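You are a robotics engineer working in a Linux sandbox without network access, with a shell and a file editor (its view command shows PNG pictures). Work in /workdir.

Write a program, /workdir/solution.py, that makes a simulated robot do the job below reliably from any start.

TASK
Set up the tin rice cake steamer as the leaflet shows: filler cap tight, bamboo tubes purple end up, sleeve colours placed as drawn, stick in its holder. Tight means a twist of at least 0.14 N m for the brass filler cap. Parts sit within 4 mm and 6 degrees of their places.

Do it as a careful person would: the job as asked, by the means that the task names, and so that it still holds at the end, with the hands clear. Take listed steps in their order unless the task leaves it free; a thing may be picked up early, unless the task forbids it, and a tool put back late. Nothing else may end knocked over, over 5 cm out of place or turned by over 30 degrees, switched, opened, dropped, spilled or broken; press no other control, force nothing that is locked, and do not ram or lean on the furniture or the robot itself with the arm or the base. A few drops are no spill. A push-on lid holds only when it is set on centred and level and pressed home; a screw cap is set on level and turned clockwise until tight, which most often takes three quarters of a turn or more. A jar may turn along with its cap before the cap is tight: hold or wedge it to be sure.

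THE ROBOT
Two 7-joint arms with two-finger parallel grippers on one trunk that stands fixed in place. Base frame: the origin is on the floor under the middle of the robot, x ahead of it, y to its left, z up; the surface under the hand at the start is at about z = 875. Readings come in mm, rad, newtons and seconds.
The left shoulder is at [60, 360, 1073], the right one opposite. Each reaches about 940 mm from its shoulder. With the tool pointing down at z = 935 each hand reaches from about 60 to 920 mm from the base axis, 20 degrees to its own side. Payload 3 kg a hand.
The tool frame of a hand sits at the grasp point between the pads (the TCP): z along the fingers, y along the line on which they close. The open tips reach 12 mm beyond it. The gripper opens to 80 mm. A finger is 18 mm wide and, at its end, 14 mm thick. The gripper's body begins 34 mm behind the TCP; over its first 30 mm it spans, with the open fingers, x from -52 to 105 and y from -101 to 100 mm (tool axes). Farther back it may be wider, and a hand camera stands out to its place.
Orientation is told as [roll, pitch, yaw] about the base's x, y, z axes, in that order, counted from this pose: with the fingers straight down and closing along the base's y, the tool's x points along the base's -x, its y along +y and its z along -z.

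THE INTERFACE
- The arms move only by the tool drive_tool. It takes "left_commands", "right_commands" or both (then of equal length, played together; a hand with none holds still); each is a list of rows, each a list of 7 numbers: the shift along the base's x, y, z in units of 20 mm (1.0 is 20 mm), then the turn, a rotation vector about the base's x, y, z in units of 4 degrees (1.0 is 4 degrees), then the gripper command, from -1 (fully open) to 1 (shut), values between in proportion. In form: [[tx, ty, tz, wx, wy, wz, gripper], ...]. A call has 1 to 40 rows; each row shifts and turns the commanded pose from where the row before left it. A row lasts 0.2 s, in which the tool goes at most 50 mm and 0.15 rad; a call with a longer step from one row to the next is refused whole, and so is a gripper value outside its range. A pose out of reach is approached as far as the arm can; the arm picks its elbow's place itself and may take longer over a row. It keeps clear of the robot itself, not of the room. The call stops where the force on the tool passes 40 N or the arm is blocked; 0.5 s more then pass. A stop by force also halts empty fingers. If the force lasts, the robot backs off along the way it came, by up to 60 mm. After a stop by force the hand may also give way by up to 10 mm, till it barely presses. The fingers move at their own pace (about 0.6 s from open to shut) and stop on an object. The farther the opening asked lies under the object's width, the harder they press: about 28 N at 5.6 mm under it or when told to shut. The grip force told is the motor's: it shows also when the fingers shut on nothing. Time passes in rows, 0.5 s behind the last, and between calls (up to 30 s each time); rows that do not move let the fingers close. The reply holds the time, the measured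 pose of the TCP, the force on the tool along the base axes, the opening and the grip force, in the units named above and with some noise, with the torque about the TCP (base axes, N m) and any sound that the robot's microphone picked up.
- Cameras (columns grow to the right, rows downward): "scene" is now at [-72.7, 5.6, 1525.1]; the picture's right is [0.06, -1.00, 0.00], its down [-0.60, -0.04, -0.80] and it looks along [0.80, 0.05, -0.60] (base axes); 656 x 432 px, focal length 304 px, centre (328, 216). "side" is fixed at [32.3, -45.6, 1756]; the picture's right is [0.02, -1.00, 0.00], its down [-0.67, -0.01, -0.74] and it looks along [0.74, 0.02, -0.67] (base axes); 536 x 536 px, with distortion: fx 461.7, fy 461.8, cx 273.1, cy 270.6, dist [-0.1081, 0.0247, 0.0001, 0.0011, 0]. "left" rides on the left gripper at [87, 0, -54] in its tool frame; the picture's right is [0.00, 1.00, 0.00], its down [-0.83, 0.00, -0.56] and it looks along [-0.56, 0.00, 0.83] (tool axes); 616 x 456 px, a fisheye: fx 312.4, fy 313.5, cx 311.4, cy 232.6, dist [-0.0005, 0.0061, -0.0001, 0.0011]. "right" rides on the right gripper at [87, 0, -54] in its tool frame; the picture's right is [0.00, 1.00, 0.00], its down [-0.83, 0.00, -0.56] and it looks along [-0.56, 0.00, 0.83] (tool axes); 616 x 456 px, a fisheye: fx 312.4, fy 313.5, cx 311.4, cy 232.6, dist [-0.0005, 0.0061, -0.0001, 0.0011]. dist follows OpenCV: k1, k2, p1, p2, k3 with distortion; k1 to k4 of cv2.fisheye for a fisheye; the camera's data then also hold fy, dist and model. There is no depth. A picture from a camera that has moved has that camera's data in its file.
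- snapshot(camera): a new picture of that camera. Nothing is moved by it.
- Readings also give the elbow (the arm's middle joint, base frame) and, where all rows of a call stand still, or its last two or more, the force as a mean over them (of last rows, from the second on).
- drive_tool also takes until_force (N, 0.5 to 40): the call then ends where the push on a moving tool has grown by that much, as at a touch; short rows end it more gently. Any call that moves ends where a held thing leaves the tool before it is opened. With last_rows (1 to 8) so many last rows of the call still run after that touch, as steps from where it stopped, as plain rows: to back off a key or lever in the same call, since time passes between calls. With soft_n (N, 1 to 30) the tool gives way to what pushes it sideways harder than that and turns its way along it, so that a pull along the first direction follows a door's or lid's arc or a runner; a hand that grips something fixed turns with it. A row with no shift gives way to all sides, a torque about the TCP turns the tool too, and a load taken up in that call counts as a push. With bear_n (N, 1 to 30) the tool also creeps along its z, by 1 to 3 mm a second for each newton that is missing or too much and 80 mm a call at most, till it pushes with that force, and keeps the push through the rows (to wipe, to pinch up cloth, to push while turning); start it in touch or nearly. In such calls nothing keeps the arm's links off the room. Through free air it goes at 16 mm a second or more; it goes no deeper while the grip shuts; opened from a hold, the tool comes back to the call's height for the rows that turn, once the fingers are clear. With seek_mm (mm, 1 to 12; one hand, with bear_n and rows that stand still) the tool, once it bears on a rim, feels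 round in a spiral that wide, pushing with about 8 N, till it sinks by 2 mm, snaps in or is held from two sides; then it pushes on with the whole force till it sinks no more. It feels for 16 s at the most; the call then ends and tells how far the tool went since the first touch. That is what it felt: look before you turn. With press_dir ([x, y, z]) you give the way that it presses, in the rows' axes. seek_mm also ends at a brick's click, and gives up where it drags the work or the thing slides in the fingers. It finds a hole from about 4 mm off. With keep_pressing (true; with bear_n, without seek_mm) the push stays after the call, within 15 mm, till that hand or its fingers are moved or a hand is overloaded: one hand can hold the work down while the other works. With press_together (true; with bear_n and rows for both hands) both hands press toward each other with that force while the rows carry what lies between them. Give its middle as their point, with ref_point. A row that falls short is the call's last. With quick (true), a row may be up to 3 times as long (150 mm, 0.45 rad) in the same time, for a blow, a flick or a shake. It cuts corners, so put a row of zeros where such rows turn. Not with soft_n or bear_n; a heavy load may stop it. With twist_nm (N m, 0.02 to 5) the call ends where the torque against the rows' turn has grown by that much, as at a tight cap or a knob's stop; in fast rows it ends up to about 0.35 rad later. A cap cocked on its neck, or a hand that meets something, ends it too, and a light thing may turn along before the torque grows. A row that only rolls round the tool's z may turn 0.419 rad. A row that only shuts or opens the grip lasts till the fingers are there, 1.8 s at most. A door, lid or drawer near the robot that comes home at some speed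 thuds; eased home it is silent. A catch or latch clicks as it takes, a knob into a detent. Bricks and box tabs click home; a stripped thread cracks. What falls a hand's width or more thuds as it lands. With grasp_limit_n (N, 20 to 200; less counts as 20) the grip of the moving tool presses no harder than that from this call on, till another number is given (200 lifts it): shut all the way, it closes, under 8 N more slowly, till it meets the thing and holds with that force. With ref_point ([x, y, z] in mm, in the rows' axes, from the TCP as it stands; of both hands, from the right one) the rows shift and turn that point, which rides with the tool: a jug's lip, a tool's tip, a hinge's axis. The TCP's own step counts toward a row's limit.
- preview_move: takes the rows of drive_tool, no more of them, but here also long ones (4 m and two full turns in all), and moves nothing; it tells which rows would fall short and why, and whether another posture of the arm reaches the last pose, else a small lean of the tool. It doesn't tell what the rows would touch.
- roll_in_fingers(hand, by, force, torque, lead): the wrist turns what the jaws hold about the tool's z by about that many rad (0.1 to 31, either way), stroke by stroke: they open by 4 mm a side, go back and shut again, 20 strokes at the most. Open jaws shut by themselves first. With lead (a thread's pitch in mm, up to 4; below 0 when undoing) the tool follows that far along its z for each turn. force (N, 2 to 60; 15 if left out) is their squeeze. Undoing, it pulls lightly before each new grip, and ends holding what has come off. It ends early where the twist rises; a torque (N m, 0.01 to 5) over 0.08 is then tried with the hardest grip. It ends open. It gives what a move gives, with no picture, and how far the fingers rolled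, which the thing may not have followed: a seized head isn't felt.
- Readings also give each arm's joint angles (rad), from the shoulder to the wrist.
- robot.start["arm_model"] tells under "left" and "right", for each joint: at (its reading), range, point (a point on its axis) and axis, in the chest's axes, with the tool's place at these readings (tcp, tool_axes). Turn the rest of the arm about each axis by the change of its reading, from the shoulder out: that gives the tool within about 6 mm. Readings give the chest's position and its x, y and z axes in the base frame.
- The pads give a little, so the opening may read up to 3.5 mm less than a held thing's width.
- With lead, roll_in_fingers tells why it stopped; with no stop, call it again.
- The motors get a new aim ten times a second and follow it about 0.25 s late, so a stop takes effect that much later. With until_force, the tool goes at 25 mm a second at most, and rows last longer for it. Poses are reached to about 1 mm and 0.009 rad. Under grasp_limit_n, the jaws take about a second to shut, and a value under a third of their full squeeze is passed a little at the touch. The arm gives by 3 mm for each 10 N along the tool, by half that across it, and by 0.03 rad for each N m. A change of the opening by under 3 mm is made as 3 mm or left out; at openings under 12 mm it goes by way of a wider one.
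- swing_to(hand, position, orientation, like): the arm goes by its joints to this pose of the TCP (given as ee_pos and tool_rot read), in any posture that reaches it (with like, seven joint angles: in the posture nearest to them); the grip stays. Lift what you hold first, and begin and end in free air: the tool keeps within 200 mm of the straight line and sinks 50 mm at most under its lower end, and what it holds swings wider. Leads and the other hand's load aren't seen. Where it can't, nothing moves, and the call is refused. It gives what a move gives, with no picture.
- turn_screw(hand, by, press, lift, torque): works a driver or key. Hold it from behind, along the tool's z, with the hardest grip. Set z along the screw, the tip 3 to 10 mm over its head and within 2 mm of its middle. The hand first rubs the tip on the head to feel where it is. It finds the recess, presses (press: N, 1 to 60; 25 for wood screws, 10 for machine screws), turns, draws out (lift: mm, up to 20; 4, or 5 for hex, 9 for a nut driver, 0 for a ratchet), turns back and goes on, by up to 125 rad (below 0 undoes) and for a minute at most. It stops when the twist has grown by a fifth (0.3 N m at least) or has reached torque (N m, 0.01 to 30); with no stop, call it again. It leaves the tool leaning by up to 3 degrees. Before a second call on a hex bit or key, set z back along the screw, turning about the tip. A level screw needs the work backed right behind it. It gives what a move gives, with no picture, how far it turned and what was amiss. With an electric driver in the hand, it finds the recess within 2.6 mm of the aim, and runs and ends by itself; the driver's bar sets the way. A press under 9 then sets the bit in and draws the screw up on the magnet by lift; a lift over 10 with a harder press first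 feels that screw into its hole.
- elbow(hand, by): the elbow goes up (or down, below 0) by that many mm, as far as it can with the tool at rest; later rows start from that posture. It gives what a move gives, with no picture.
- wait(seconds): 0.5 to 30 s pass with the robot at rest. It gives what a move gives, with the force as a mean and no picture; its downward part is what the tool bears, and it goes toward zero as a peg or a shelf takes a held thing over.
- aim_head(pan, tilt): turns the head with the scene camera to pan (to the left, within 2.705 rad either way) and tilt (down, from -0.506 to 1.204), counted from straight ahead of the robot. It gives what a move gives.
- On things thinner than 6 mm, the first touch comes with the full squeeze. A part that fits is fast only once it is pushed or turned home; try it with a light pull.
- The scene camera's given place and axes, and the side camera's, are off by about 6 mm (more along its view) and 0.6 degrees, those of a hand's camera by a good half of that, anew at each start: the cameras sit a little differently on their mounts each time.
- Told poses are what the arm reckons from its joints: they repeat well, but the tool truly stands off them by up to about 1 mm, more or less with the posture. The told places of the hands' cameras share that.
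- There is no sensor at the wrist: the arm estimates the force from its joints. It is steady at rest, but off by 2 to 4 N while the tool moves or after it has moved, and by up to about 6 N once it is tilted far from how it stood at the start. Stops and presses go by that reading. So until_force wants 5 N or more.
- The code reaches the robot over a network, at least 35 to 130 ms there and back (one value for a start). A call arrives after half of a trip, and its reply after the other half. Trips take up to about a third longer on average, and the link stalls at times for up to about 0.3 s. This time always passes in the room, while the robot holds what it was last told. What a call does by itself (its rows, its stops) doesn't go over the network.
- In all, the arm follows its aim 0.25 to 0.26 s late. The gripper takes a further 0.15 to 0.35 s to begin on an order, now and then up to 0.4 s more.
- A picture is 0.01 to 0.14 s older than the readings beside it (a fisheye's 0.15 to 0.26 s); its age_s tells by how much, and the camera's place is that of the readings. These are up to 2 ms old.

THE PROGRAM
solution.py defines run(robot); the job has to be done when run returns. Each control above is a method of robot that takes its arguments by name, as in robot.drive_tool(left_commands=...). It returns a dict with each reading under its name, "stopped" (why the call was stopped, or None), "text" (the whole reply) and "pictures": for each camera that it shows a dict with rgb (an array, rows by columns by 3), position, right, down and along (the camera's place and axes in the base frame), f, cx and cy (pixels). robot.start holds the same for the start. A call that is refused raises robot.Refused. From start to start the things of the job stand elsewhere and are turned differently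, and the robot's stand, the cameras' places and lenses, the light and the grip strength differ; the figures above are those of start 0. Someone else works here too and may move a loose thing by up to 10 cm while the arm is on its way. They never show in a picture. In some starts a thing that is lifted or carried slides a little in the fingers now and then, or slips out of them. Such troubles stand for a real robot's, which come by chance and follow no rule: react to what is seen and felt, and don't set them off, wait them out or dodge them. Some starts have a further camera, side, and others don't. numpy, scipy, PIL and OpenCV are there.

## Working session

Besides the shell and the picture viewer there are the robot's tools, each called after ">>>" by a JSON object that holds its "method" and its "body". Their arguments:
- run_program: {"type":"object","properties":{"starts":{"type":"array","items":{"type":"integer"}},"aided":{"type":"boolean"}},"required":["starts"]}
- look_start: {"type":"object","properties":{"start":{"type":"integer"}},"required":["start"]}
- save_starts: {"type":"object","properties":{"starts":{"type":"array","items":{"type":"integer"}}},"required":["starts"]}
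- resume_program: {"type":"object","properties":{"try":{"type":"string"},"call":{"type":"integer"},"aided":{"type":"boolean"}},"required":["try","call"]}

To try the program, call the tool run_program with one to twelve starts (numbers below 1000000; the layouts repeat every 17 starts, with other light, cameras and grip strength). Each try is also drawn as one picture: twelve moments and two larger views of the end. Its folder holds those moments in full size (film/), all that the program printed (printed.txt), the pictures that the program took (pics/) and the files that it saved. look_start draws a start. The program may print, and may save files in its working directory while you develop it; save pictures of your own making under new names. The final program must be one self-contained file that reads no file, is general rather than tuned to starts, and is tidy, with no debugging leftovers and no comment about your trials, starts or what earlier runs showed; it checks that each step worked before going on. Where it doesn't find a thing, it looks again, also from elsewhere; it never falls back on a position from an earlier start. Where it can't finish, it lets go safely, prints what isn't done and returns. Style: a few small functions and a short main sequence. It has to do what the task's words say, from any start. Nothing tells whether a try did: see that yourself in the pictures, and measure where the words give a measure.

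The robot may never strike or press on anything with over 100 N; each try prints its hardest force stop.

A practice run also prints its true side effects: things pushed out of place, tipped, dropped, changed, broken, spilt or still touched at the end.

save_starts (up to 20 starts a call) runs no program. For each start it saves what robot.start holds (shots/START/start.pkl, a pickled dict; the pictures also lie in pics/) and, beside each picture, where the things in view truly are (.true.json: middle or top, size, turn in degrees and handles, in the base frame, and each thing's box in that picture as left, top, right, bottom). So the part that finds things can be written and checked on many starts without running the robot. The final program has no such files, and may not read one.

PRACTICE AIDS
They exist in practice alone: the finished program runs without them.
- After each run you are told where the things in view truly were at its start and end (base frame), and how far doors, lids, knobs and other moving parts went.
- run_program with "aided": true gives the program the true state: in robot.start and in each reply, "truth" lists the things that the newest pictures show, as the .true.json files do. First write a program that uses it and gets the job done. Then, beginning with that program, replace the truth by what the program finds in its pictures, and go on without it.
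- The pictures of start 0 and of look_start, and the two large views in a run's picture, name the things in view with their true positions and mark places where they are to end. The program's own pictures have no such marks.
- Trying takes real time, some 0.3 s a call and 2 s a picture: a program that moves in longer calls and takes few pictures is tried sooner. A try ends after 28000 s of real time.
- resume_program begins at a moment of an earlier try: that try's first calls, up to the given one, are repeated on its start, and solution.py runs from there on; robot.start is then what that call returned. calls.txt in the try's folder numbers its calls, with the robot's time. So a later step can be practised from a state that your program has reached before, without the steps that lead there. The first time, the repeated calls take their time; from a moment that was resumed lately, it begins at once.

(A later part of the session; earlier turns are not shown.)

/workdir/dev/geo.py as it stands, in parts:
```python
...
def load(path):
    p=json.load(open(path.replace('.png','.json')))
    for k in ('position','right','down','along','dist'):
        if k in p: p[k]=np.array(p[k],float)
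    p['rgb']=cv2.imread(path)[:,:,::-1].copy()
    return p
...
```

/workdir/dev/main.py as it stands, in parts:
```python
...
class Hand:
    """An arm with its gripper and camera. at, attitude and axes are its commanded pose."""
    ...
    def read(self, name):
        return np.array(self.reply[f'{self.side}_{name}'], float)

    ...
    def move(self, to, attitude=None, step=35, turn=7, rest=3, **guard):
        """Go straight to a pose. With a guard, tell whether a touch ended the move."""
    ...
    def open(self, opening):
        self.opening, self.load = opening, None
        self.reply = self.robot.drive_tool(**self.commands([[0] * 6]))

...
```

```bash
cd /workdir; for s in 7 12 9; do echo == $s; awk '/STEP tighten/{f=1} f' runs/026_start$s/out.txt | grep -v POSTURE | cut -c1-165 | head -24; done
```

```text
== 7
STEP tighten the cap 198.2 cpu 28
   SEE holder #28 right r8 0.53 by hold_boiler [617.6 185.  958.9] d[ 2.3 -1.7 -0. ] tilt 0.0  0.0s
   SEE cap #29 left r8 0.75 by tighten [740.9 246.3 989.4] d[ 0.9 -0.6 -0.4] tilt 0.1 ERR [-0.1 -0.7 -0.6] tt 0 0.0s
   SHORT left tighten [ 739.6  246.3 1047.2] to [ 740.9  246.3 1046. ] [55.1 11.8] F [-1.   0.7 -3.3] w 38.2  [-0.469, 0.571, 0.866, 1.56, -0.672, 1.206, 1.51]
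   STOP left tighten [ 741.3  245.8 1015.2] to [ 740.9  246.3 1015.3] [-61.9  12. ] F [-1.  -0.9 -0.9] w 30.2 stopped in row 18 (left hand): the torque gre 
   TORQUE 0.37 [-77.9  12. ]
   SHORT left twist [ 741.5  244.4 1015.7] to [ 740.9  246.3 1016. ] [39.9 11.9] F [ 1.7 -4.2 -2.5] w 30.2  [-0.48, 0.572, 0.836, 1.644, -0.679, 1.061, 1.272]
   TORQUE 0.38 [39.9 11.9]
   SHORT left tighten [ 740.7  245.8 1075.4] to [ 741.5  244.4 1075.7] [38.9 12. ] F [ 0.5  1.1 -4.4] w 38.2  [-0.511, 0.524, 0.895, 1.574, -0.628, 1.169, 1.206]
   SEE cap #30 left r10 0.73 by in_place [739.4 243.4 984.2] d[-0.7 -4.7  0.2] tilt 0.0 ERR [-2.6 -0.6  0.2] tt 0 0.0s
tighten the cap: it is not screwed down
   SEE holder #31 right r8 0.54 by hold_boiler [616.1 183.2 958.9] d[-1.4 -1.7  0. ] tilt 0.0  0.0s
   SEE cap #32 left r8 0.65 by tighten [739.3 240.1 986.5] d[-1.6 -6.2 -2.9] tilt 0.2 ERR [-2.7 -2.9  2.5] tt 0 0.0s
   STOP left tighten [ 740.1  239.5 1016. ] to [ 739.4  240.1 1015.3] [52.9 12.1] F [ 1.7  0.7 -1. ] w 30.2 stopped in row 2 (left hand): the torque grew 
   TORQUE 0.41 [36.9 12.1]
   TORQUE 0.32 [39. 12.]
   SHORT right tighten [ 571.2  139.8 1002.1] to [ 572.7  141.  1001.5] [44.7 44.7] F [-0.7 -0.4  0.3] w 35.6  [0.682, 0.405, 0.045, 2.04, -0.333, -0.086, 0.281]
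   SEE cap #33 left r10 0.74 by in_place [740.6 241.3 984.1] d[ 0.5 -6.8  0.2] tilt 0.1 ERR [-2.4  0.3  0.1] tt 0 0.0s
tighten the cap: it is not screwed down
   SEE holder #34 right r8 0.60 by hold_boiler [616.8 184.1 958.9] d[0.7 0.9 0. ] tilt 0.0  0.0s
   SEE cap #35 left r8 0.68 by tighten [741.7 239.4 984.5] d[ 2.5 -0.7 -2. ] tilt 0.2 ERR [-1.2 -1.6  0.5] tt 0 0.0s
   STOP left tighten [ 741.6  238.2 1016.2] to [ 741.8  239.4 1015.3] [53.5 11.9] F [ 0.1  1.  -1.7] w 30.2 stopped in row 2 (left hand): the torque grew 
   TORQUE 0.42 [37.5 11.9]
   TORQUE 0.50 [39. 12.]
== 12
STEP tighten the cap 198.0 cpu 28
   SEE holder #28 right r8 0.55 by hold_boiler [601.9 172.1 958.9] d[ 0.3  2.2 -0. ] tilt 0.0  0.0s
   SHORT right tighten [598.3 169.4 946.3] to [599.3 169.1 944.9] [50.1 44.9] F [-0.2 -1.2 -0.6] w 36.4  [0.581, 0.616, 0.201, 1.881, -0.077, -0.122, -0.096]
   SEE cap #29 left r8 0.74 by tighten [720.7 241.1 989.9] d[ 1.2 -1.4  0. ] tilt 0.1 ERR [ 0.7 -1.9 -0.1] tt 0 0.0s
   STOP left tighten [ 720.2  241.9 1015.3] to [ 720.7  241.1 1015.3] [-12.9  12.1] F [0.8 1.  1.4] w 30.9 stopped in row 11 (left hand): the torque gre 
   TORQUE 0.00 [-28.9  12.1]
   STOP left tighten [ 720.2  240.7 1016.4] to [ 720.7  241.1 1015.3] [27.3 12. ] F [0.3 0.  0.7] w 30.3 stopped in row 5 (left hand): the torque grew 
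   TORQUE 0.68 [11.3 12. ]
   TORQUE 0.45 [39. 12.]
   SHORT right travel [ 518.7 -379.7 1209. ] to [ 520. -380. 1210.] [ 0.1 -0.1] F [-0.5  0.1  0.7] w 35.7  [-0.007, -0.319, -0.031, 2.059, -0.009, 1.405, -0.037]
   SEE cap #30 left r10 0.65 by in_place [719.  238.6 984.2] d[-0.7 -4.5  0.3] tilt 0.0 ERR [-2.  -1.4  0.2] tt 0 0.0s
tighten the cap: it is not screwed down
   SEE holder #31 right r8 0.45 by hold_boiler [599.9 173.4 958.9] d[-2.   1.2  0. ] tilt 0.0  0.0s
   SEE cap #32 left r8 0.54 by tighten [719.1 234.2 988.6] d[-1.6 -6.9 -1.3] tilt 0.2 ERR [-2.  -4.8  4.6] tt 0 0.0s
   STOP left tighten [ 719.5  234.3 1016.2] to [ 719.   234.2 1015.3] [52.8 12.1] F [1.8 1.4 1.3] w 30.6 stopped in row 2 (left hand): the torque grew 
   TORQUE 0.33 [36.8 12.1]
   TORQUE 0.39 [39. 12.]
   SHORT right tighten [ 560.7  125.8 1000.4] to [ 560.9  127.  1001.5] [50.2 44.7] F [-0.8  0.  -1.3] w 35.7  [0.436, 0.384, 0.314, 2.114, -0.183, -0.112, -0.003]
   SEE cap #33 left r10 0.62 by in_place [720.9 234.6 984.2] d[ 1.1 -8.5  0.2] tilt 0.0 ERR [-1.1 -1.4  0.2] tt 0 0.0s
tighten the cap: it is not screwed down
   SEE holder #34 right r8 0.59 by hold_boiler [598.5 172.5 958.9] d[-1.4 -0.8  0. ] tilt 0.0  0.0s
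   SHORT right travel [ 560.6  127.6 1002.5] to [ 559.5  126.2 1001.5] [49.6 44.9] F [-0.8 -0.5  0.2] w 36.0  [0.461, 0.38, 0.283, 2.108, -0.239, -0.11, 0.066]
   SEE cap #35 left r8 0.67 by tighten [721.2 231.6 986.1] d[ 2.1 -2.6 -2.5] tilt 0.2 ERR [-0.8 -3.5  2.1] tt 0 0.0s
   STOP left tighten [ 720.5  230.4 1016.1] to [ 721.2  231.5 1015.3] [53.5 12.2] F [-0.6  0.4  2.1] w 30.3 stopped in row 2 (left hand): the torque grew 
== 9
STEP tighten the cap 199.9 cpu 28
   SEE holder #28 right r8 0.57 by hold_boiler [600.1 124.4 959. ] d[-2.   0.3 -0. ] tilt 0.0  0.0s
   SEE cap #29 left r8 0.73 by tighten [723.3 189.8 989.7] d[ 0.3 -0.9 -0.6] tilt 0.1 ERR [-0.8 -0.2 -0.3] tt 0 0.0s
   STOP left tighten [ 723.   189.2 1015.5] to [ 723.2  189.8 1015.3] [30.1 12. ] F [-0.7  1.2  1.7] w 30.8 stopped in row 6 (left hand): the torque grew 
   TORQUE 0.28 [14.1 12. ]
   TORQUE 0.11 [39. 12.]
   STOP left tighten [ 723.3  189.1 1016.6] to [ 723.2  189.8 1015.3] [52.1 12.1] F [-1.1  2.3  0.2] w 30.8 stopped in row 2 (left hand): the torque grew 
   TORQUE 0.21 [36.1 12.1]
   TORQUE 0.13 [39. 12.]
   TORQUE 0.15 [39. 12.]
   TORQUE 0.15 [39. 12.]
   TORQUE 0.14 [39. 12.]
   TORQUE 0.13 [39. 12.]
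   TORQUE 0.12 [39. 12.]
   STOP left tighten [ 723.7  190.5 1016.3] to [ 723.2  189.8 1015.3] [51.3 12. ] F [0.2 1.9 1.3] w 30.8 stopped in row 2 (left hand): the torque grew 
   TORQUE 0.19 [35.3 12. ]
tighten the cap: it does not get tight
   SEE holder #30 right r8 0.62 by hold_boiler [599.5 124.9 959. ] d[-0.6  0.5 -0. ] tilt 0.0  0.0s
   SEE cap #31 left r8 0.64 by tighten [720.1 185.7 987.8] d[-3.2 -4.1 -1.8] tilt 0.0 ERR [-2.9 -4.3  3.8] tt 0 0.0s
   SHORT left tighten [ 721.9  188.6 1016.7] to [ 720.1  185.7 1015.3] [-64.7  12.2] F [ 4.4  1.3 -1. ] w 29.7  [-0.764, 0.88, 1.292, 1.67, -0.782, 1.1, -0.459]
   SHORT left tighten [ 719.   183.3 1016.3] to [ 720.1  185.7 1016. ] [55.  11.8] F [ 1.9 -0.7  1.8] w 38.3  [-0.367, 0.576, 0.833, 1.62, -0.682, 1.152, 1.628]
   STOP left tighten [ 717.8  183.4 1016.7] to [ 720.1  185.7 1015.3] [48.6 11.9] F [-1.9  1.   1.9] w 30.5 stopped in row 3 (left hand): the torque grew 
   TORQUE 0.19 [32.6 11.9]
   TORQUE 0.10 [39. 12.]
```

```bash
cd /workdir; awk '$2>205 && $2<400' runs/026_start9/calls.txt | awk '{printf "%s:%s:%s ", $1,$2,substr($4,1,4)}'; echo; dev/py - <<'E'
import json
for s in (7,9,12):
    L=json.load(open(f'/workdir/runs/026_start{s}/log.json'))
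    print(s,[(e['n'],[ (t['yaw'],t['centre'][2]) for t in e['truth'] if 'cap' in t['name']],[t['yaw'] for t in e['truth'] if 'boiler' in t['name']]) for e in L[27:] if e['hand']=='left'])
E
grep -h TORQUE runs/026_start{0,1,3,4,8,10,11,13}/out.txt | awk '{printf "%s ",$2}'
```

```text
118:206.8:driv 119:208.0:driv 120:208.1:snap 121:210.0:driv 122:212.0:driv 123:216.4:driv 124:217.7:driv 125:219.4:driv 126:222.6:driv 127:222.7:snap 128:224.3:driv 129:226.5:driv 130:227.7:driv 131:233.7:driv 132:235.7:driv 133:239.9:driv 134:241.1:driv 135:245.5:driv 136:247.0:driv 137:251.2:driv 138:252.2:driv 139:259.4:driv 140:260.7:driv 141:264.9:driv 142:266.1:driv 143:273.3:driv 144:274.8:driv 145:279.1:driv 146:280.3:driv 147:285.4:driv 148:287.4:driv 149:291.6:driv 150:292.7:driv 151:299.9:driv 152:301.8:driv 153:306.0:driv 154:307.1:driv 155:314.2:driv 156:316.5:driv 157:320.7:driv 158:321.9:driv 159:327.5:driv 160:329.5:driv 161:333.7:driv 162:335.1:driv 163:340.7:driv 164:342.2:driv 165:346.6:driv 166:347.8:driv 167:349.9:driv 168:353.3:driv 169:354.8:driv 170:356.4:driv 171:358.6:driv 172:359.8:driv 173:363.2:driv 174:364.8:driv 175:366.4:driv 176:368.0:driv 177:369.2:driv 178:376.4:driv 179:378.0:driv 180:382.2:driv 181:383.4:driv 182:384.4:driv 183:387.8:driv 184:389.3:driv 185:390.9:driv 186:392.5:driv 187:393.7:driv 188:397.6:driv 189:398.8:driv 
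7 [(29, [(169.0, 1006.0)], [-96.0]), (30, [(167.0, 1000.0)], [-97.0]), (32, [(168.0, 1000.0)], [-97.0]), (33, [(166.0, 1000.0)], [-98.0]), (35, [(166.0, 1000.0)], [-98.0]), (36, [(165.0, 1000.0)], [-100.0]), (38, [(165.0, 1000.0)], [-99.0]), (39, [(164.0, 1000.0)], [-101.0]), (41, [(163.0, 1000.0)], [-101.0]), (42, [(161.0, 1000.0)], [-103.0]), (44, [(161.0, 1000.0)], [-103.0]), (45, [(158.0, 1000.0)], [-107.0]), (47, [(157.0, 1000.0)], [-107.0]), (48, [(155.0, 1000.0)], [-110.0]), (50, [(155.0, 1000.0)], [-110.0]), (51, [(152.0, 1000.0)], [-112.0])]
9 [(29, [(171.0, 1006.0)], [-94.0]), (31, [(171.0, 1000.0)], [-94.0]), (33, [(169.0, 1000.0)], [-97.0]), (35, [(167.0, 1000.0)], [-98.0]), (36, [(167.0, 1000.0)], [-99.0]), (38, [(166.0, 1000.0)], [-99.0]), (39, [(166.0, 1000.0)], [-99.0]), (41, [(165.0, 1000.0)], [-100.0]), (42, [(165.0, 1000.0)], [-101.0]), (44, [(164.0, 1000.0)], [-102.0]), (45, [(163.0, 1000.0)], [-102.0]), (47, [(162.0, 1000.0)], [-103.0]), (48, [(161.0, 1000.0)], [-104.0])]
12 [(29, [(-173.0, 1006.0)], [-91.0]), (30, [(-174.0, 1000.0)], [-93.0]), (32, [(-175.0, 1000.0)], [-93.0]), (33, [(-176.0, 1000.0)], [-95.0]), (35, [(-177.0, 1000.0)], [-95.0]), (36, [(-178.0, 1000.0)], [-97.0]), (38, [(-179.0, 1000.0)], [-97.0]), (39, [(180.0, 1000.0)], [-99.0]), (41, [(179.0, 1000.0)], [-99.0]), (42, [(177.0, 1000.0)], [-101.0]), (44, [(177.0, 1000.0)], [-102.0]), (45, [(174.0, 1000.0)], [-105.0]), (47, [(173.0, 1000.0)], [-105.0]), (48, [(172.0, 1000.0)], [-107.0]), (50, [(171.0, 1000.0)], [-107.0]), (51, [(171.0, 1000.0)], [-108.0])]
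-0.02 0.23 0.35 -0.04 0.21 0.23 0.38 0.27 -0.02 0.46 0.36 0.32 0.22 0.19 0.39 0.17 0.35 -0.01 0.00 0.41 0.46 
```

```bash
cd /workdir; cat dev/main.py > solution.py; cat >> solution.py <<'E'

def run(robot):
    np.set_printoptions(precision=2, suppress=True)
    h = Hand(robot, 'left'); h.opening = 0
    def say(t): print(t, 'T', h.read('wrist_torque'), 'F', h.read('ft_force'), 'g', h.read('grasp_force'), 'w', h.read('width'), 'yaw', np.degrees(h.read('tool_rot')[2]).round(1), (h.reply['stopped'] or '')[:30])
    def wait(s): h.reply = robot.wait(seconds=s); say(f' wait {s}')
    say('start'); wait(1)
    for k in range(3):
        h.move(h.at, h.attitude - (12, 0), turn=2, rest=0); say('turn')
    wait(.5); wait(1); wait(3)
    h.move(h.at, h.attitude - (12, 0), turn=2, rest=5); say('turn+5')
    h.open(38); say('open'); h.move(h.at, rest=4); say('rest')
    h.move(h.at, h.attitude - (12, 0), turn=2, rest=5); say('free turn')
    h.move(h.at, h.attitude - (12, 0), turn=2, rest=5); say('free turn')
    for nm in (.15, .2, .25, .3):
        h.move(h.at, (40, 12), rest=3); h.open(0); say('grip')
        h.move(h.at, (10, 12), turn=2, rest=0, twist_nm=nm); say(f'nm {nm}')
        h.open(38); say('open')
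E
```

```text
(no output)
```

>>> {"method": "resume_program", "body": {"try": "026_start9", "call": 172}}

```text
start 9: the program ran to its end; ended at 411 s after 28 calls; force stops 0; side effects: bumbong pot is still touched; picture: runs/027_start9/film.png
truly, at the start (base frame, mm): tin steamer boiler middle [669.0, 194.0, 935.0], turned -94.0 degrees; tin nozzle lid middle [678.0, -62.0, 898.0], turned -56.0 degrees; bamboo tube middle [730.0, -214.0, 956.0], turned -91.0 degrees; cloth grip sleeve middle [627.0, -248.0, 916.0], turned -91.0 degrees; bamboo tube middle [729.0, -270.0, 956.0], turned -91.0 degrees; cloth grip sleeve middle [625.0, -312.0, 916.0], turned -91.0 degrees; bamboo tube middle [728.0, -326.0, 956.0], turned -91.0 degrees; cloth grip sleeve middle [628.0, -184.0, 916.0], turned -91.0 degrees; push stick middle [726.0, -373.0, 969.0], turned -91.0 degrees; brass filler cap middle [627.0, -366.0, 897.0], turned -91.0 degrees; steamer parts tray middle [676.0, -180.0, 892.0], turned -91.0 degrees; ice block middle [861.0, 138.0, 896.0], turned -180.0 degrees; drinking glass middle [860.0, -235.0, 918.0], turned -180.0 degrees
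truly, at the end (base frame, mm): tin steamer boiler middle [668.0, 194.0, 935.0], turned -94.0 degrees; tin nozzle lid middle [668.0, 194.0, 990.0], turned -94.0 degrees; bamboo tube middle [730.0, -214.0, 956.0], turned -91.0 degrees; cloth grip sleeve middle [627.0, -248.0, 916.0], turned -91.0 degrees; bamboo tube middle [729.0, -270.0, 956.0], turned -91.0 degrees; cloth grip sleeve middle [625.0, -312.0, 916.0], turned -91.0 degrees; bamboo tube middle [728.0, -326.0, 956.0], turned -91.0 degrees; cloth grip sleeve middle [628.0, -184.0, 916.0], turned -91.0 degrees; push stick middle [727.0, -372.0, 968.0], turned -91.0 degrees; brass filler cap middle [723.0, 190.0, 1000.0], turned 171.0 degrees; ice block middle [861.0, 138.0, 896.0], turned -180.0 degrees; melamine bowl middle [885.0, 275.0, 903.0], turned -180.0 degrees; ice tub middle [885.0, 115.0, 890.0], turned -180.0 degrees; ice block middle [885.0, 90.0, 896.0], turned -180.0 degrees; ice block middle [909.0, 138.0, 896.0], turned -180.0 degrees; saucer middle [885.0, 435.0, 884.0], turned -180.0 degrees
truly, parts that move: bowl cabinet left drawer slides from 0 (shut) to 328 (open) mm: 0 at the start, 0 to 0 on the way, 0 at the end; bowl cabinet right drawer slides from 0 (shut) to 328 (open) mm: 0 at the start, 0 to 0 on the way, 0 at the end
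start T [-0.22 -0.03  0.  ] F [1.1 0.6 1.4] g 22.2 w 30.5 yaw 55.0 
 wait 1 T [-0.2  -0.02  0.  ] F [1.  0.6 1.4] g 22.2 w 30.5 yaw 55.0 
turn T [-0.04  0.18  0.27] F [ 1.6 -1.4  0.7] g 22.0 w 30.8 yaw 43.6 
turn T [-0.22 -0.06  0.32] F [ 2.5 -0.6  2.3] g 22.0 w 30.8 yaw 31.7 
turn T [0.   0.15 0.28] F [ 1.5 -2.   1.1] g 22.1 w 30.8 yaw 19.5 
 wait 0.5 T [-0.01  0.15  0.26] F [ 1.3 -2.3  1.1] g 22.1 w 30.5 yaw 19.5 
 wait 1 T [-0.01  0.15  0.26] F [ 0.7 -1.9  1. ] g 21.8 w 30.5 yaw 19.5 
 wait 3 T [-0.01  0.18  0.23] F [ 0.4 -1.6  1.5] g 22.1 w 30.5 yaw 19.4 
turn+5 T [ 0.03 -0.02  0.19] F [ 1.8 -2.2  3. ] g 21.5 w 30.8 yaw 7.5 
open T [0.07 0.08 0.07] F [ 0.4 -1.2  1. ] g 0.1 w 37.8 yaw 7.1 
rest T [0.06 0.07 0.07] F [ 0.3 -1.1  1.1] g 0.1 w 37.8 yaw 7.1 
free turn T [-0.13  0.04  0.05] F [-0.1 -0.1  0.2] g 0.2 w 37.8 yaw -4.6 
free turn T [-0.05 -0.01  0.1 ] F [ 0.8 -0.3 -1.1] g 0.0 w 37.8 yaw -16.8 
grip T [-0.16 -0.13  0.05] F [-0.8 -0.2  1.3] g 21.8 w 30.5 yaw 40.4 
nm 0.15 T [-0.13  0.   -0.07] F [-0.3  0.6  2. ] g 22.1 w 30.5 yaw 38.8 stopped in row 3 (left hand): 
open T [-0.12  0.02  0.12] F [ 0.4 -0.1  1.7] g 0.0 w 37.5 yaw 38.8 
grip T [-0.19 -0.02  0.06] F [-0.1  0.2  2.7] g 22.2 w 30.5 yaw 40.0 
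nm 0.2 T [-0.22 -0.14 -0.22] F [-1.   2.   1.7] g 22.2 w 30.5 yaw 38.3 stopped in row 3 (left hand): 
open T [-0.14 -0.13  0.02] F [-0.7  0.6  1.9] g 0.0 w 37.5 yaw 38.8 
grip T [-0.11  0.    0.03] F [-0.7  0.3  2. ] g 21.5 w 30.5 yaw 40.6 
nm 0.25 T [ 0.04  0.1  -0.09] F [ 0.1 -0.5  2.6] g 22.1 w 30.5 yaw 33.4 stopped in row 6 (left hand): 
open T [0.04 0.1  0.06] F [ 0.6 -0.8  2.5] g 0.1 w 37.5 yaw 33.6 
grip T [-0.16  0.01  0.06] F [0.7 0.  0.3] g 22.0 w 30.5 yaw 40.3 
nm 0.3 T [-0.16  0.15  0.05] F [0.3 0.6 2.6] g 21.7 w 30.5 yaw 34.8 stopped in row 4 (left hand): 
open T [-0.16  0.14  0.11] F [0.3 0.3 2.6] g 0.0 w 37.5 yaw 34.8
```

```bash
cd /workdir; f() { awk "/STEP $2/{f=1} f" runs/026_start$1/out.txt | grep -v "POSTURE\|SHORT.*travel" | cut -c1-175 | head -$3; }; echo ==6; f 6 "put on the cap" 22 | grep -v "tube\|sleeve\|stick"; echo ==11; f 11 "put in the stick" 34;  echo ==13; f 13 "put in the stick" 44
```

```text
==6
STEP put on the cap 131.9 cpu 26
   SEE cap #21 right r14 0.76 by refresh [ 631. -306.  881.] d[ 0.2 -0.1  0. ] tilt 0.0 ERR [-1.  0.  0.] tt 0 0.0s
   CHOOSE right [ 631. -306.  908.] [65.4 24. ] room 12.4 stretch 455
   SEE cap #22 right r14 0.57 by pick [ 631.  -306.4  881.4] d[-0.  -0.5  0.4] tilt 0.1 ERR [-1.  -0.5  0.4] tt 0 0.0s
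   LOAD cap #23 right 0.61 tcp in thing [ 1.4 -0.4 27.3] tilt 0.2 w 31.0 ERR [-2.  -1.6  0.1] tt 0
   CHOOSE right [674.2  11.4 908.3] [31.2 23.8] room 12.6 stretch 555
   STOP right travel [ 631.  -307.2 1038.4] to [ 631.  -306.5 1038.3] [65.5 24.3] F [ 0.2  2.3 -1. ] w 0.0 stopped in row 5 (right hand): the held thing 
put on the cap: it slipped out of the fingers
   SEE cap #24 right r14 0.30 LOW by refresh [ 615.1 -295.1  881. ] d[-15.1  13.1  -0. ] tilt 0.0 ERR [-0.9  1.9 -0. ] tt 91 0.0s
==11
STEP put in the stick 776.3 cpu 42
   SEE stick #74 right r14 0.68 by refresh [ 743.8 -371.3  881. ] d[-0.3 -0.4 -0. ] tilt 0.0 ERR [-1.2 -0.3  0.5] tt 0 0.0s
   CHOOSE right [ 743.8 -371.3 1040. ] [-1. 28.] room 111.7 stretch 536
   SEE stick #75 right r14 0.73 by pick [ 745.6 -372.4  880.3] d[ 1.8 -1.  -0.7] tilt 0.3 ERR [ 0.7 -0.9 -0.2] tt 0 0.0s
   LOAD stick #76 right 0.64 tcp in thing [  1.5   0.5 158.8] tilt 0.1 w 15.4 ERR [-0.8 -0.2 -0. ] tt 0
   CHOOSE right [ 608.6  129.6 1057.9] [41.7 28.1] room 32.5 stretch 594
   LOAD stick #77 right 0.58 tcp in thing [  1.4  -0.1 158.1] tilt 0.1 w 15.4 ERR [-0.7 -0.9  0.3] tt 0
   SEE holder #77 right r8 0.63 by insert [608.3 128.4 959.1] d[ 0.3  0.3 -0. ] tilt 0.0  0.0s
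   STOP right insert [ 610.2  129.5 1057.1] to [ 609.3  129.4 1051.3] [41.8 27.9] F [ 0.6  1.3 -0.2] w 15.4 stopped in row 27 (right hand): the force on  
   SEE stick #78 left r10 0.66 by in_place [610.2 132.1 898.9] d[ 1.9  3.7 -0.3] tilt 1.0 ERR [-0.2  1.4 -0.6] tt 2 0.0s
put in the stick: it is not in its place
   SEE stick #79 left r10 0.60 by in_place [610.8 133.1 898.8] d[ 2.5  4.7 -0.3] tilt 0.6 ERR [ 0.2  1.9 -0.7] tt 2 0.0s
   SEE stick #80 right r14 0.54 by refresh [624.1 133.8 881. ] d[15.4  4.9  0. ] tilt 0.0 ERR [ 13.1   1.8 -18.5] tt 2 0.0s
   CHOOSE right [ 624.1  133.8 1040. ] [41.2 28. ] room 17.3 stretch 599
   SEE stick #81 right r14 0.08 LOW by pick [617.6 138.9 880.4] d[-6.5  5.  -0.6] tilt 0.2 ERR [  6.4   6.7 -19.1] tt 2 0.0s
put in the stick: it is no longer there
   SEE stick #82 left r10 0.59 by in_place [610.9 133.2 898.9] d[ 2.6  4.8 -0.2] tilt 0.5 ERR [ 0.2  2.  -0.6] tt 2 0.0s
   SEE stick #83 right r14 0.56 by refresh [631.1 133.3 881. ] d[ 7.  -0.5 -0. ] tilt 0.0 ERR [ 20.1   1.3 -18.5] tt 2 0.0s
   CHOOSE right [ 631.1  133.3 1040. ] [40.8 28. ] room 12.7 stretch 604
   SEE stick #84 right r14 0.32 by pick [622.7 144.3 880.5] d[-8.4 11.  -0.5] tilt 0.2 ERR [ 11.3  12.3 -19. ] tt 2 0.0s
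   STOP right pick [ 621.5  145.3 1045.5] to [ 622.1  144.3 1039.5] [40.8 28. ] F [0.4 0.5 0.6] w 28.8 stopped in row 6 (right hand): the force on t 
put in the stick: the fingers met something
   SEE stick #85 left r10 0.63 by in_place [609.8 132.4 899. ] d[ 1.5  4.  -0.1] tilt 1.0 ERR [-0.5  1.7 -0.5] tt 2 0.0s
   SEE stick #86 right r14 0.56 by refresh [631.6 132.  881. ] d[  9.  -12.2  -0. ] tilt 0.0 ERR [ 20.6   0.  -18.5] tt 2 0.0s
   CHOOSE right [ 631.6  132.  1040. ] [40.7 28. ] room 12.8 stretch 603
   SEE stick #87 right r14 0.14 LOW by pick [616.6 140.4 880.6] d[-15.    8.3  -0.4] tilt 0.2 ERR [  5.5   8.  -18.9] tt 2 0.0s
put in the stick: it is no longer there
   SHORT right clear_hands [ 633.2  132.1 1144. ] to [ 631.6  132.  1145. ] [40.7 28.2] F [ 0.1  0.8 -2. ] w 41.4  [-1.84, -0.468, 2.414, 1.532, 0.436, 0.782, -0.239]
   SEE stick #88 left r10 0.59 by in_place [610.  133.3 898.9] d[ 1.7  4.9 -0.2] tilt 0.7 ERR [-0.5  2.2 -0.6] tt 2 0.0s
   SEE stick #89 right r14 0.56 by refresh [630.2 134.  881. ] d[-1.5  2.  -0. ] tilt 0.0 ERR [ 19.2   2.  -18.5] tt 2 0.0s
   CHOOSE right [ 630.2  134.  1040. ] [40.9 28. ] room 12.8 stretch 603
   SEE stick #90 right r14 0.24 LOW by pick [617.6 141.4 880.7] d[-12.6   7.4  -0.3] tilt 0.3 ERR [  6.7   9.  -18.8] tt 2 0.0s
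put in the stick: it is no longer there
   SEE stick #91 left r10 0.61 by in_place [610.4 133.6 899. ] d[ 2.1  5.2 -0.1] tilt 0.5 ERR [-0.2  2.4 -0.5] tt 2 0.0s
==13
STEP put in the stick 896.1 cpu 48
   SEE stick #83 right r14 0.41 by refresh [ 755.9 -361.5  881. ] d[0.  0.2 0. ] tilt 0.0 ERR [0.9 4.5 0.5] tt 4 0.0s
   CHOOSE right [ 755.9 -361.5 1040. ] [-0.1 28. ] room 111.7 stretch 548
   SEE stick #84 right r14 0.29 LOW by pick [ 756.1 -361.8  880.7] d[ 0.2 -0.2 -0.3] tilt 0.0 ERR [1.1 4.2 0.2] tt 4 0.0s
put in the stick: it is no longer there
   SEE stick #85 right r14 0.47 by refresh [ 756.2 -361.7  881. ] d[ 0.3 -0.2  0. ] tilt 0.0 ERR [1.2 4.3 0.5] tt 4 0.0s
   CHOOSE right [ 756.2 -361.7 1040. ] [-0.2 28. ] room 111.7 stretch 548
   SEE stick #86 right r14 0.28 LOW by pick [ 756.3 -361.3  880.9] d[ 0.1  0.5 -0.1] tilt 0.0 ERR [1.3 4.7 0.4] tt 4 0.0s
put in the stick: it is no longer there
   SEE stick #87 right r14 0.39 by refresh [ 756.1 -361.5  881. ] d[-0.1  0.2 -0. ] tilt 0.0 ERR [1.1 4.5 0.5] tt 4 0.0s
   CHOOSE right [ 756.1 -361.5 1040. ] [-0.1 28. ] room 111.7 stretch 548
   SEE stick #88 right r14 0.25 LOW by pick [ 756.3 -361.2  880.8] d[ 0.2  0.3 -0.2] tilt 0.1 ERR [1.3 4.7 0.3] tt 4 0.0s
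put in the stick: it is no longer there
   SEE stick #89 right r14 0.49 by refresh [ 755.9 -362.   881. ] d[-0.2 -0.5 -0. ] tilt 0.0 ERR [0.9 4.  0.5] tt 4 0.0s
   CHOOSE right [ 755.9 -362.  1040. ] [-0.2 28. ] room 111.7 stretch 548
   SEE stick #90 right r14 0.29 LOW by pick [ 756.2 -361.3  880.8] d[ 0.3  0.7 -0.2] tilt 0.1 ERR [1.2 4.4 0.3] tt 4 0.0s
put in the stick: it is no longer there
   SEE stick #91 right r14 0.44 by refresh [ 756.2 -361.8  881. ] d[0.3 0.2 0. ] tilt 0.0 ERR [1.2 4.2 0.5] tt 4 0.0s
   CHOOSE right [ 756.2 -361.8 1040. ] [-0.2 28. ] room 111.7 stretch 548
   SEE stick #92 right r14 0.29 LOW by pick [ 756.5 -361.7  880.6] d[ 0.4  0.1 -0.4] tilt 0.0 ERR [1.5 4.2 0.1] tt 4 0.0s
put in the stick: it is no longer there
   SEE stick #93 right r14 0.45 by refresh [ 755.8 -361.7  881. ] d[-0.3  0.1 -0. ] tilt 0.0 ERR [0.8 4.3 0.5] tt 4 0.0s
   CHOOSE right [ 755.8 -361.7 1040. ] [-0.1 28. ] room 111.7 stretch 548
   SEE stick #94 right r14 0.29 LOW by pick [ 756.  -361.1  880.8] d[ 0.2  0.6 -0.2] tilt 0.2 ERR [1.  4.6 0.3] tt 4 0.0s
put in the stick: it is no longer there
   SEE stick #95 right r14 0.46 by refresh [ 756.2 -361.9  881. ] d[ 0.3 -0.2  0. ] tilt 0.0 ERR [1.2 4.1 0.5] tt 4 0.0s
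   CHOOSE right [ 756.2 -361.9 1040. ] [-0.2 28. ] room 111.7 stretch 548
   SEE stick #96 right r14 0.30 by pick [ 756.4 -361.4  880.7] d[ 0.2  0.5 -0.3] tilt 0.2 ERR [1.3 4.3 0.2] tt 4 0.0s
   SHORT right pick [ 755.7 -361.2 1083.2] to [ 756.3 -361.9 1084.7] [ 0.  28.2] F [-0.1  2.2  0.5] w 15.0  [-0.251, 0.239, 0.262, 1.908, -0.117, 0.513, 0.073]
   LOAD stick #97 right 0.62 tcp in thing [  0.2   0.6 158.4] tilt 0.5 w 15.0 ERR [ 0.8 -0.4  0.3] tt 2
   CHOOSE right [ 593.4  138.9 1057.4] [43.  27.9] room 30.0 stretch 590
   LOAD stick #98 right 0.59 tcp in thing [  1.   -0.7 158.1] tilt 0.2 w 15.0 ERR [1.3 0.1 0.8] tt 2
   SEE holder #98 right r8 0.58 by insert [593.2 137.7 959. ] d[-0.9 -0.1  0. ] tilt 0.0  0.0s
   STOP right insert [ 594.1  138.2 1118.6] to [ 594.1  138.3 1051.1] [43.  27.9] F [0.4 2.9 1.9] w 15.0 stopped in row 6 (right hand): the force on t 
   LOAD stick #99 right 0.59 tcp in thing [  2.2   0.1 158.5] tilt 0.6 w 15.0 ERR [-0.7 -1.5  0.2] tt 2
   SEE holder #99 right r8 0.67 by insert [592.4 137.5 959. ] d[-0.8 -0.2 -0. ] tilt 0.0  0.0s
   STOP right insert [ 594.7  139.6 1057.9] to [ 595.3  139.5 1051.5] [43.  28.6] F [0.8 2.8 2.2] w 15.0 stopped in row 27 (right hand): the force on  
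   SEE stick #100 left r10 0.60 by in_place [590.7 144.2 898.7] d[-1.7  6.7 -0.3] tilt 0.4 ERR [-1.   2.6 -0.8] tt 2 0.0s
put in the stick: it is not in its place
   SEE stick #101 left r10 0.60 by in_place [590.8 144.5 898.8] d[-1.6  7.  -0.2] tilt 0.2 ERR [-1.   2.8 -0.7] tt 2 0.0s
   SEE stick #102 right r14 0.55 by refresh [604.5 143.1 881. ] d[10.5  5.5 -0. ] tilt 0.0 ERR [ 12.5   1.1 -18.5] tt 2 0.0s
   CHOOSE right [ 604.5  143.1 1040. ] [42.7 28. ] room 18.8 stretch 591
   SEE stick #103 right r14 0.33 by pick [604.9 156.2 880.9] d[ 0.5 13.1 -0.1] tilt 0.1 ERR [ 12.8  14.3 -18.6] tt 2 0.0s
   STOP right pick [ 604.   155.9 1047.1] to [ 604.7  156.4 1039.9] [42.7 28. ] F [0.2 2.4 2.8] w 29.4 stopped in row 6 (right hand): the force on t 
```

```bash
cd /workdir
grep -B1 -A1 "the held thing" runs/026_start*/out.txt | grep -v "^--" | cut -c10-175 | grep "STOP\|slipped"; echo; grep -h "LOAD" runs/026_start*/out.txt | awk '{k=$2; gsub(/[][]/," "); print}' | awk '{g=($2=="lid")?26:($2=="cap")?27:($2=="tube")?132:($2=="sleeve")?64:159; if ($11-g>2.5 || $11-g<-2.5 || $9>2.5 || $9<-2.5 || $13>1.5) print}'; grep -h SOUND runs/026*/out.txt | sort | uniq -c; grep -h "slid too" runs/026*/out.txt | sort | uniq -c
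```

```text
start13/out.txt:   STOP right pick [ 651.2 -373.5  951.5] to [ 651.5 -373.4  953.3] [68.6 23.9] F [2.2 1.3 0.3] w 0.0 stopped in row 4 (right hand): the held thing 
start13/out.txt-put on the cap: it slipped out of the fingers
start13/out.txt:   STOP left pick [654.8 -47.1 989.7] to [654.4 -47.5 990.4] [-34.1  20.1] F [0.3 0.2 0.1] w 26.1 stopped in row 5 (left hand): the held thing  
start13/out.txt-put in the yellow sleeve: it slipped out of the fingers
start13/out.txt:   STOP left pick [655.9 -46.2 989.3] to [656.4 -47.3 990.1] [-34.4  19.9] F [ 1.   0.8 -1.3] w 24.0 stopped in row 7 (left hand): the held thing  
start13/out.txt-put in the blue sleeve: it slipped out of the fingers
start4/out.txt:   STOP right pick [ 684.4 -228.1  989.3] to [ 683.9 -228.6  990.1] [-18.   20.1] F [-1.7  0.7  0.7] w 29.3 stopped in row 7 (right hand): the held thi
start4/out.txt-put in the yellow sleeve: it slipped out of the fingers
start6/out.txt:   STOP right travel [ 631.  -307.2 1038.4] to [ 631.  -306.5 1038.3] [65.5 24.3] F [ 0.2  2.3 -1. ] w 0.0 stopped in row 5 (right hand): the held thin
start6/out.txt-put on the cap: it slipped out of the fingers
start8/out.txt:   STOP left pick [640.4  10.6 951.7] to [639.9  10.3 952. ] [-54.1  10.1] F [ 1.6  0.8 -0.2] w 7.9 stopped in row 5 (left hand): the held thing  
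start8/out.txt-put on the lid: it slipped out of the fingers
start8/out.txt:   STOP left travel [ 641.     9.2 1011.9] to [ 640.    10.1 1012.1] [-53.8  10.1] F [1.3 0.  0.2] w 0.0 stopped in row 4 (left hand): the held thing  
start8/out.txt-put on the lid: it slipped out of the fingers
start8/out.txt:   STOP right pick [ 736.8 -110.1 1058.4] to [ 737.4 -109.8 1058.1] [-49.9  20. ] F [-0.7 -0.6  1.3] w 0.0 stopped in row 7 (right hand): the held thin
start8/out.txt-put in the left tube: it slipped out of the fingers
start8/out.txt:   STOP right pick [632.6 -83.9 989.6] to [633.3 -83.8 990.1] [-44.   20.1] F [ 0.1 -0.8  0.9] w 29.2 stopped in row 6 (right hand): the held thing 
start8/out.txt-put in the yellow sleeve: it slipped out of the fingers
start8/out.txt:   STOP right travel [ 655.4   40.8 1025.4] to [ 656.    54.2 1025. ] [35.2 20. ] F [ 0.1 -1.1  1. ] w 0.0 stopped in row 8 (right hand): the held thin
start8/out.txt-put in the blue sleeve: it slipped out of the fingers

   LOAD stick #76 right 0.64 tcp in thing    1.8   1.  156.3  tilt 0.3 w 15.2 ERR   0.7 -0.5 -0.1  tt 0
   LOAD cap #30 left 0.66 tcp in thing  -2.1  0.2 30.6  tilt 0.3 w 30.6 ERR  1.  0.4 0.3  tt 0
   LOAD sleeve #68 right 0.63 tcp in thing  -0.  -1.3 69.8  tilt 0.0 w 39.8 ERR   0.8  1.3 -0.1  tt 0
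   LOAD sleeve #78 left 0.62 tcp in thing   4.7  1.  63.1  tilt 0.5 w 40.3 ERR   0.2 -2.2  0.8  tt 1
   LOAD lid #18 left 0.48 tcp in thing    2.6 -50.1  25.8  tilt 0.2 w 38.9 ERR  -1.   2.2  0.8  tt 0 dyaw -0.3
```

```bash
cd /workdir; f() { awk "/STEP $2/{f=1} f" runs/026_start$1/out.txt | grep -v "POSTURE\|SHORT.*travel" | cut -c1-175 | head -$3; }; echo ==3; f 3 "put in the yellow" 30; echo ==4;  grep -B3 "lid is not\|no longer" runs/026_start4/out.txt | cut -c1-170; echo ==13; grep -v "SEE\|LOAD\|CHOOSE\|STOP.*\(put_down\|insert\)\|SHORT\|POSTURE" runs/026_start13/out.txt | cut -c1-170 | head -40
```

```text
==3
STEP put in the yellow sleeve 584.5 cpu 36
   SEE sleeve #56 right r14 0.66 by refresh [ 692.6 -248.8  881. ] d[0.  0.1 0. ] tilt 0.0 ERR [0.6 0.2 0. ] tt 0 0.0s
   SEE sleeve #56 right r14 0.80 by refresh [ 692.7 -312.8  881. ] d[0.1 0.1 0. ] tilt 0.0 ERR [0.7 0.2 0. ] tt 0 0.0s
   SEE sleeve #56 right r14 0.63 by refresh [ 692.9 -184.6  881. ] d[0.  0.3 0. ] tilt 0.0 ERR [0.9 0.4 0. ] tt 0 0.0s
   SEE stick #56 right r14 0.66 by refresh [ 795.5 -370.9  881. ] d[-0.3  0.2 -0. ] tilt 0.0 ERR [0.5 0.1 0.5] tt 0 0.0s
   CHOOSE right [ 692.9 -184.6  945. ] [-44.5  20. ] room 12.1 stretch 549
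   SEE sleeve #57 right r14 0.02 LOW by pick [ 682.9 -170.3  881.8] d[-10.   14.3   0.8] tilt 0.1 ERR [-74.1  -6.3   0.8] tt 0 0.0s
put in the yellow sleeve: it is no longer there
   SEE sleeve #58 right r14 0.67 by refresh [ 692.5 -249.   881. ] d[-0.1 -0.2  0. ] tilt 0.0 ERR [ 0.5 -0.   0. ] tt 0 0.0s
   SEE sleeve #58 right r14 0.82 by refresh [ 692.6 -312.9  881. ] d[-0.1 -0.1  0. ] tilt 0.0 ERR [0.6 0.1 0. ] tt 0 0.0s
   SEE sleeve #58 right r14 0.07 LOW by refresh [ 678.3 -198.7  881. ] d[-14.6 -14.1  -0. ] tilt 0.0 ERR [-13.7  50.3  -0. ] tt 0 0.0s
   SEE stick #58 right r14 0.66 by refresh [ 795.3 -370.9  881. ] d[-0.1 -0.1 -0. ] tilt 0.0 ERR [0.3 0.1 0.5] tt 0 0.0s
   SEE sleeve #59 right r300 0.54 by search [ 757.4 -163.7  882.1] d tilt 0.1 ERR [0.3 0.3 1.1] tt 0 1.8s
   CHOOSE left [ 757.3 -163.8  946.1] [-36.9  30. ] room 15.0 stretch 696
   SEE sleeve #61 left r14 0.70 by pick [ 756.5 -164.7  880.9] d[-0.9 -1.  -1.2] tilt 0.4 ERR [-0.3 -0.8 -0.1] tt 0 0.0s
   LOAD sleeve #62 left 0.64 tcp in thing [ 0.6  1.1 63.7] tilt 0.8 w 40.2 ERR [-0.7 -0.6  0.3] tt 1
   CHOOSE left [ 759.8  236.8 1107.5] [-70.   30.4] room 14.4 stretch 648
put in the yellow sleeve: the left arm did not get through
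   STOP left put_down [ 759.2 -163.5  945.6] to [ 758.2 -163.5  926.7] [-36.9  30.3] F [-0.7  0.3  1.4] w 40.2 stopped in row 12 (left hand): the force on t 
   SEE sleeve #63 right r14 0.68 by refresh [ 692.8 -249.1  881. ] d[ 0.3 -0.   0. ] tilt 0.0 ERR [ 0.8 -0.1  0. ] tt 0 0.0s
   SEE sleeve #63 right r14 0.80 by refresh [ 692.8 -312.7  881. ] d[0.2 0.2 0. ] tilt 0.0 ERR [0.8 0.3 0. ] tt 0 0.0s
   SEE sleeve #63 right r14 0.66 by refresh [ 759.5 -163.6  881. ] d[2. 1. 0.] tilt 0.0 ERR [1.5 0.4 0. ] tt 0 0.0s
   SEE stick #63 right r14 0.68 by refresh [ 796.1 -370.9  881. ] d[ 0.7 -0.  -0. ] tilt 0.0 ERR [1.1 0.1 0.5] tt 0 0.0s
   CHOOSE left [ 759.5 -163.6  945. ] [-36.8  30. ] room 13.8 stretch 697
   SEE sleeve #64 left r14 0.71 by pick [ 757.7 -165.1  881. ] d[-1.7 -1.4 -0. ] tilt 0.3 ERR [-0.1 -1.2  0. ] tt 0 0.0s
   LOAD sleeve #65 left 0.64 tcp in thing [ 0.4  0.4 64.4] tilt 0.6 w 40.0 ERR [-0.8 -0.5  0.6] tt 0
   CHOOSE left [ 758.8  236.7 1108.2] [-70.   30.4] room 15.6 stretch 648
put in the yellow sleeve: the left arm did not get through
   STOP left put_down [ 758.3 -164.2  945. ] to [ 758.6 -164.5  927.4] [-36.8  30.3] F [-0.6  0.   0.4] w 40.0 stopped in row 14 (left hand): the force on t 
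   SEE sleeve #66 right r14 0.67 by refresh [ 692.9 -249.   881. ] d[0.1 0.  0. ] tilt 0.0 ERR [ 0.9 -0.   0. ] tt 0 0.0s
==4
   CHOOSE left [ 696.5  140.4 1115.1] [-49.   19.8] room 16.6 stretch 584
   LOAD tube #43 left 0.77 tcp in thing [ -0.7   2.  132.6] tilt 0.8 w 29.4 ERR [-0.1 -2.4  0.4] tt 1
   SEE lid #43 left r8 0.28 LOW by insert [670.4 184.5 972.9] d[-0.3  0.   0. ] tilt 0.0 ERR [-0.6 -1.5 -0.1] tt 0 dyaw -0.6 0.0s
put in the right tube: the lid is not where it was
--
   CHOOSE left [ 695.5  140.9 1114.5] [-49.   20.6] room 15.2 stretch 581
   LOAD tube #47 left 0.78 tcp in thing [ -1.    1.5 132. ] tilt 0.5 w 29.4 ERR [-0.4 -2.3  0.4] tt 1
   SEE lid #47 left r8 0.27 LOW by insert [670.3 184.3 972.9] d[-0.4 -0.2 -0. ] tilt 0.0 ERR [-0.7 -1.7 -0.1] tt 0 dyaw -0.1 0.0s
put in the right tube: the lid is not where it was
--
   SEE stick #60 right r14 0.65 by refresh [ 727.9 -373.6  881. ] d[ 0.4 -0.  -0. ] tilt 0.0 ERR [-0.1  0.4  0.5] tt 0 0.0s
   CHOOSE right [ 634.2 -183.   945. ] [-52.9  20. ] room 16.0 stretch 507
   SEE sleeve #61 right r14 0.11 LOW by pick [ 650.4 -198.3  879.1] d[ 16.2 -15.3  -1.9] tilt 0.1 ERR [-33.6  31.7  -1.9] tt 0 0.0s
put in the yellow sleeve: it is no longer there
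==13
STEP find the parts 0.0 cpu 0
   MOUNT right [-4.1 -2.8 -2.5 -0.5  1.   0.9] [680.6 -65.5 881. ] ERR [-0.4 -0.5 -0. ] tt 0 dyaw 0.1
   MOUNT left [ 3.3  2.1  0.  -1.1  0.7 -0.9] [681.  -63.9 881. ] ERR [ 0.   1.1 -0. ] tt 0 dyaw -0.2
STEP read the leaflet 74.1 cpu 24
   COLOURS [('yellow sleeve', 'left tube'), ('blue sleeve', 'right tube'), ('red sleeve', 'front tube')]
STEP put on the lid 80.7 cpu 24
STEP put on the cap 131.9 cpu 26
   STOP right pick [ 651.2 -373.5  951.5] to [ 651.5 -373.4  953.3] [68.6 23.9] F [2.2 1.3 0.3] w 0.0 stopped in row 4 (right hand): the held thing 
put on the cap: it slipped out of the fingers
STEP tighten the cap 237.0 cpu 30
   STOP left tighten [ 713.9  208.7 1015.4] to [ 713.2  209.6 1015.3] [-10.2  12.1] F [0.5 0.5 0.7] w 30.8 stopped in row 11 (left hand): the torque gre 
   TORQUE -0.01 [-26.2  12.1]
   STOP left tighten [ 713.2  209.4 1015.8] to [ 713.2  209.6 1015.3] [-55.7  12.1] F [-1.6 -0.6  0.2] w 30.6 stopped in row 17 (left hand): the torque gre 
   TORQUE 0.00 [-71.7  12.1]
   STOP left tighten [ 713.3  209.4 1015.6] to [ 713.2  209.6 1015.3] [37.9 12.1] F [-1.5  1.5 -0.2] w 30.4 stopped in row 4 (left hand): the torque grew 
   TORQUE 0.41 [21.9 12.1]
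   TORQUE 0.46 [39. 12.]
STEP put in the left tube 415.6 cpu 31
STEP put in the right tube 480.2 cpu 33
STEP put in the front tube 542.9 cpu 35
STEP put in the yellow sleeve 614.2 cpu 39
   STOP left pick [654.8 -47.1 989.7] to [654.4 -47.5 990.4] [-34.1  20.1] F [0.3 0.2 0.1] w 26.1 stopped in row 5 (left hand): the held thing  
put in the yellow sleeve: it slipped out of the fingers
STEP put in the blue sleeve 719.9 cpu 42
   STOP left pick [655.9 -46.2 989.3] to [656.4 -47.3 990.1] [-34.4  19.9] F [ 1.   0.8 -1.3] w 24.0 stopped in row 7 (left hand): the held thing  
put in the blue sleeve: it slipped out of the fingers
STEP put in the red sleeve 828.1 cpu 45
STEP put in the stick 896.1 cpu 48
put in the stick: it is no longer there
put in the stick: it is no longer there
put in the stick: it is no longer there
put in the stick: it is no longer there
put in the stick: it is no longer there
put in the stick: it is no longer there
put in the stick: it is not in its place
   STOP right pick [ 604.   155.9 1047.1] to [ 604.7  156.4 1039.9] [42.7 28. ] F [0.2 2.4 2.8] w 29.4 stopped in row 6 (right hand): the force on t 
put in the stick: the fingers met something
Not done: put in the stick, and all that follows it.
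```

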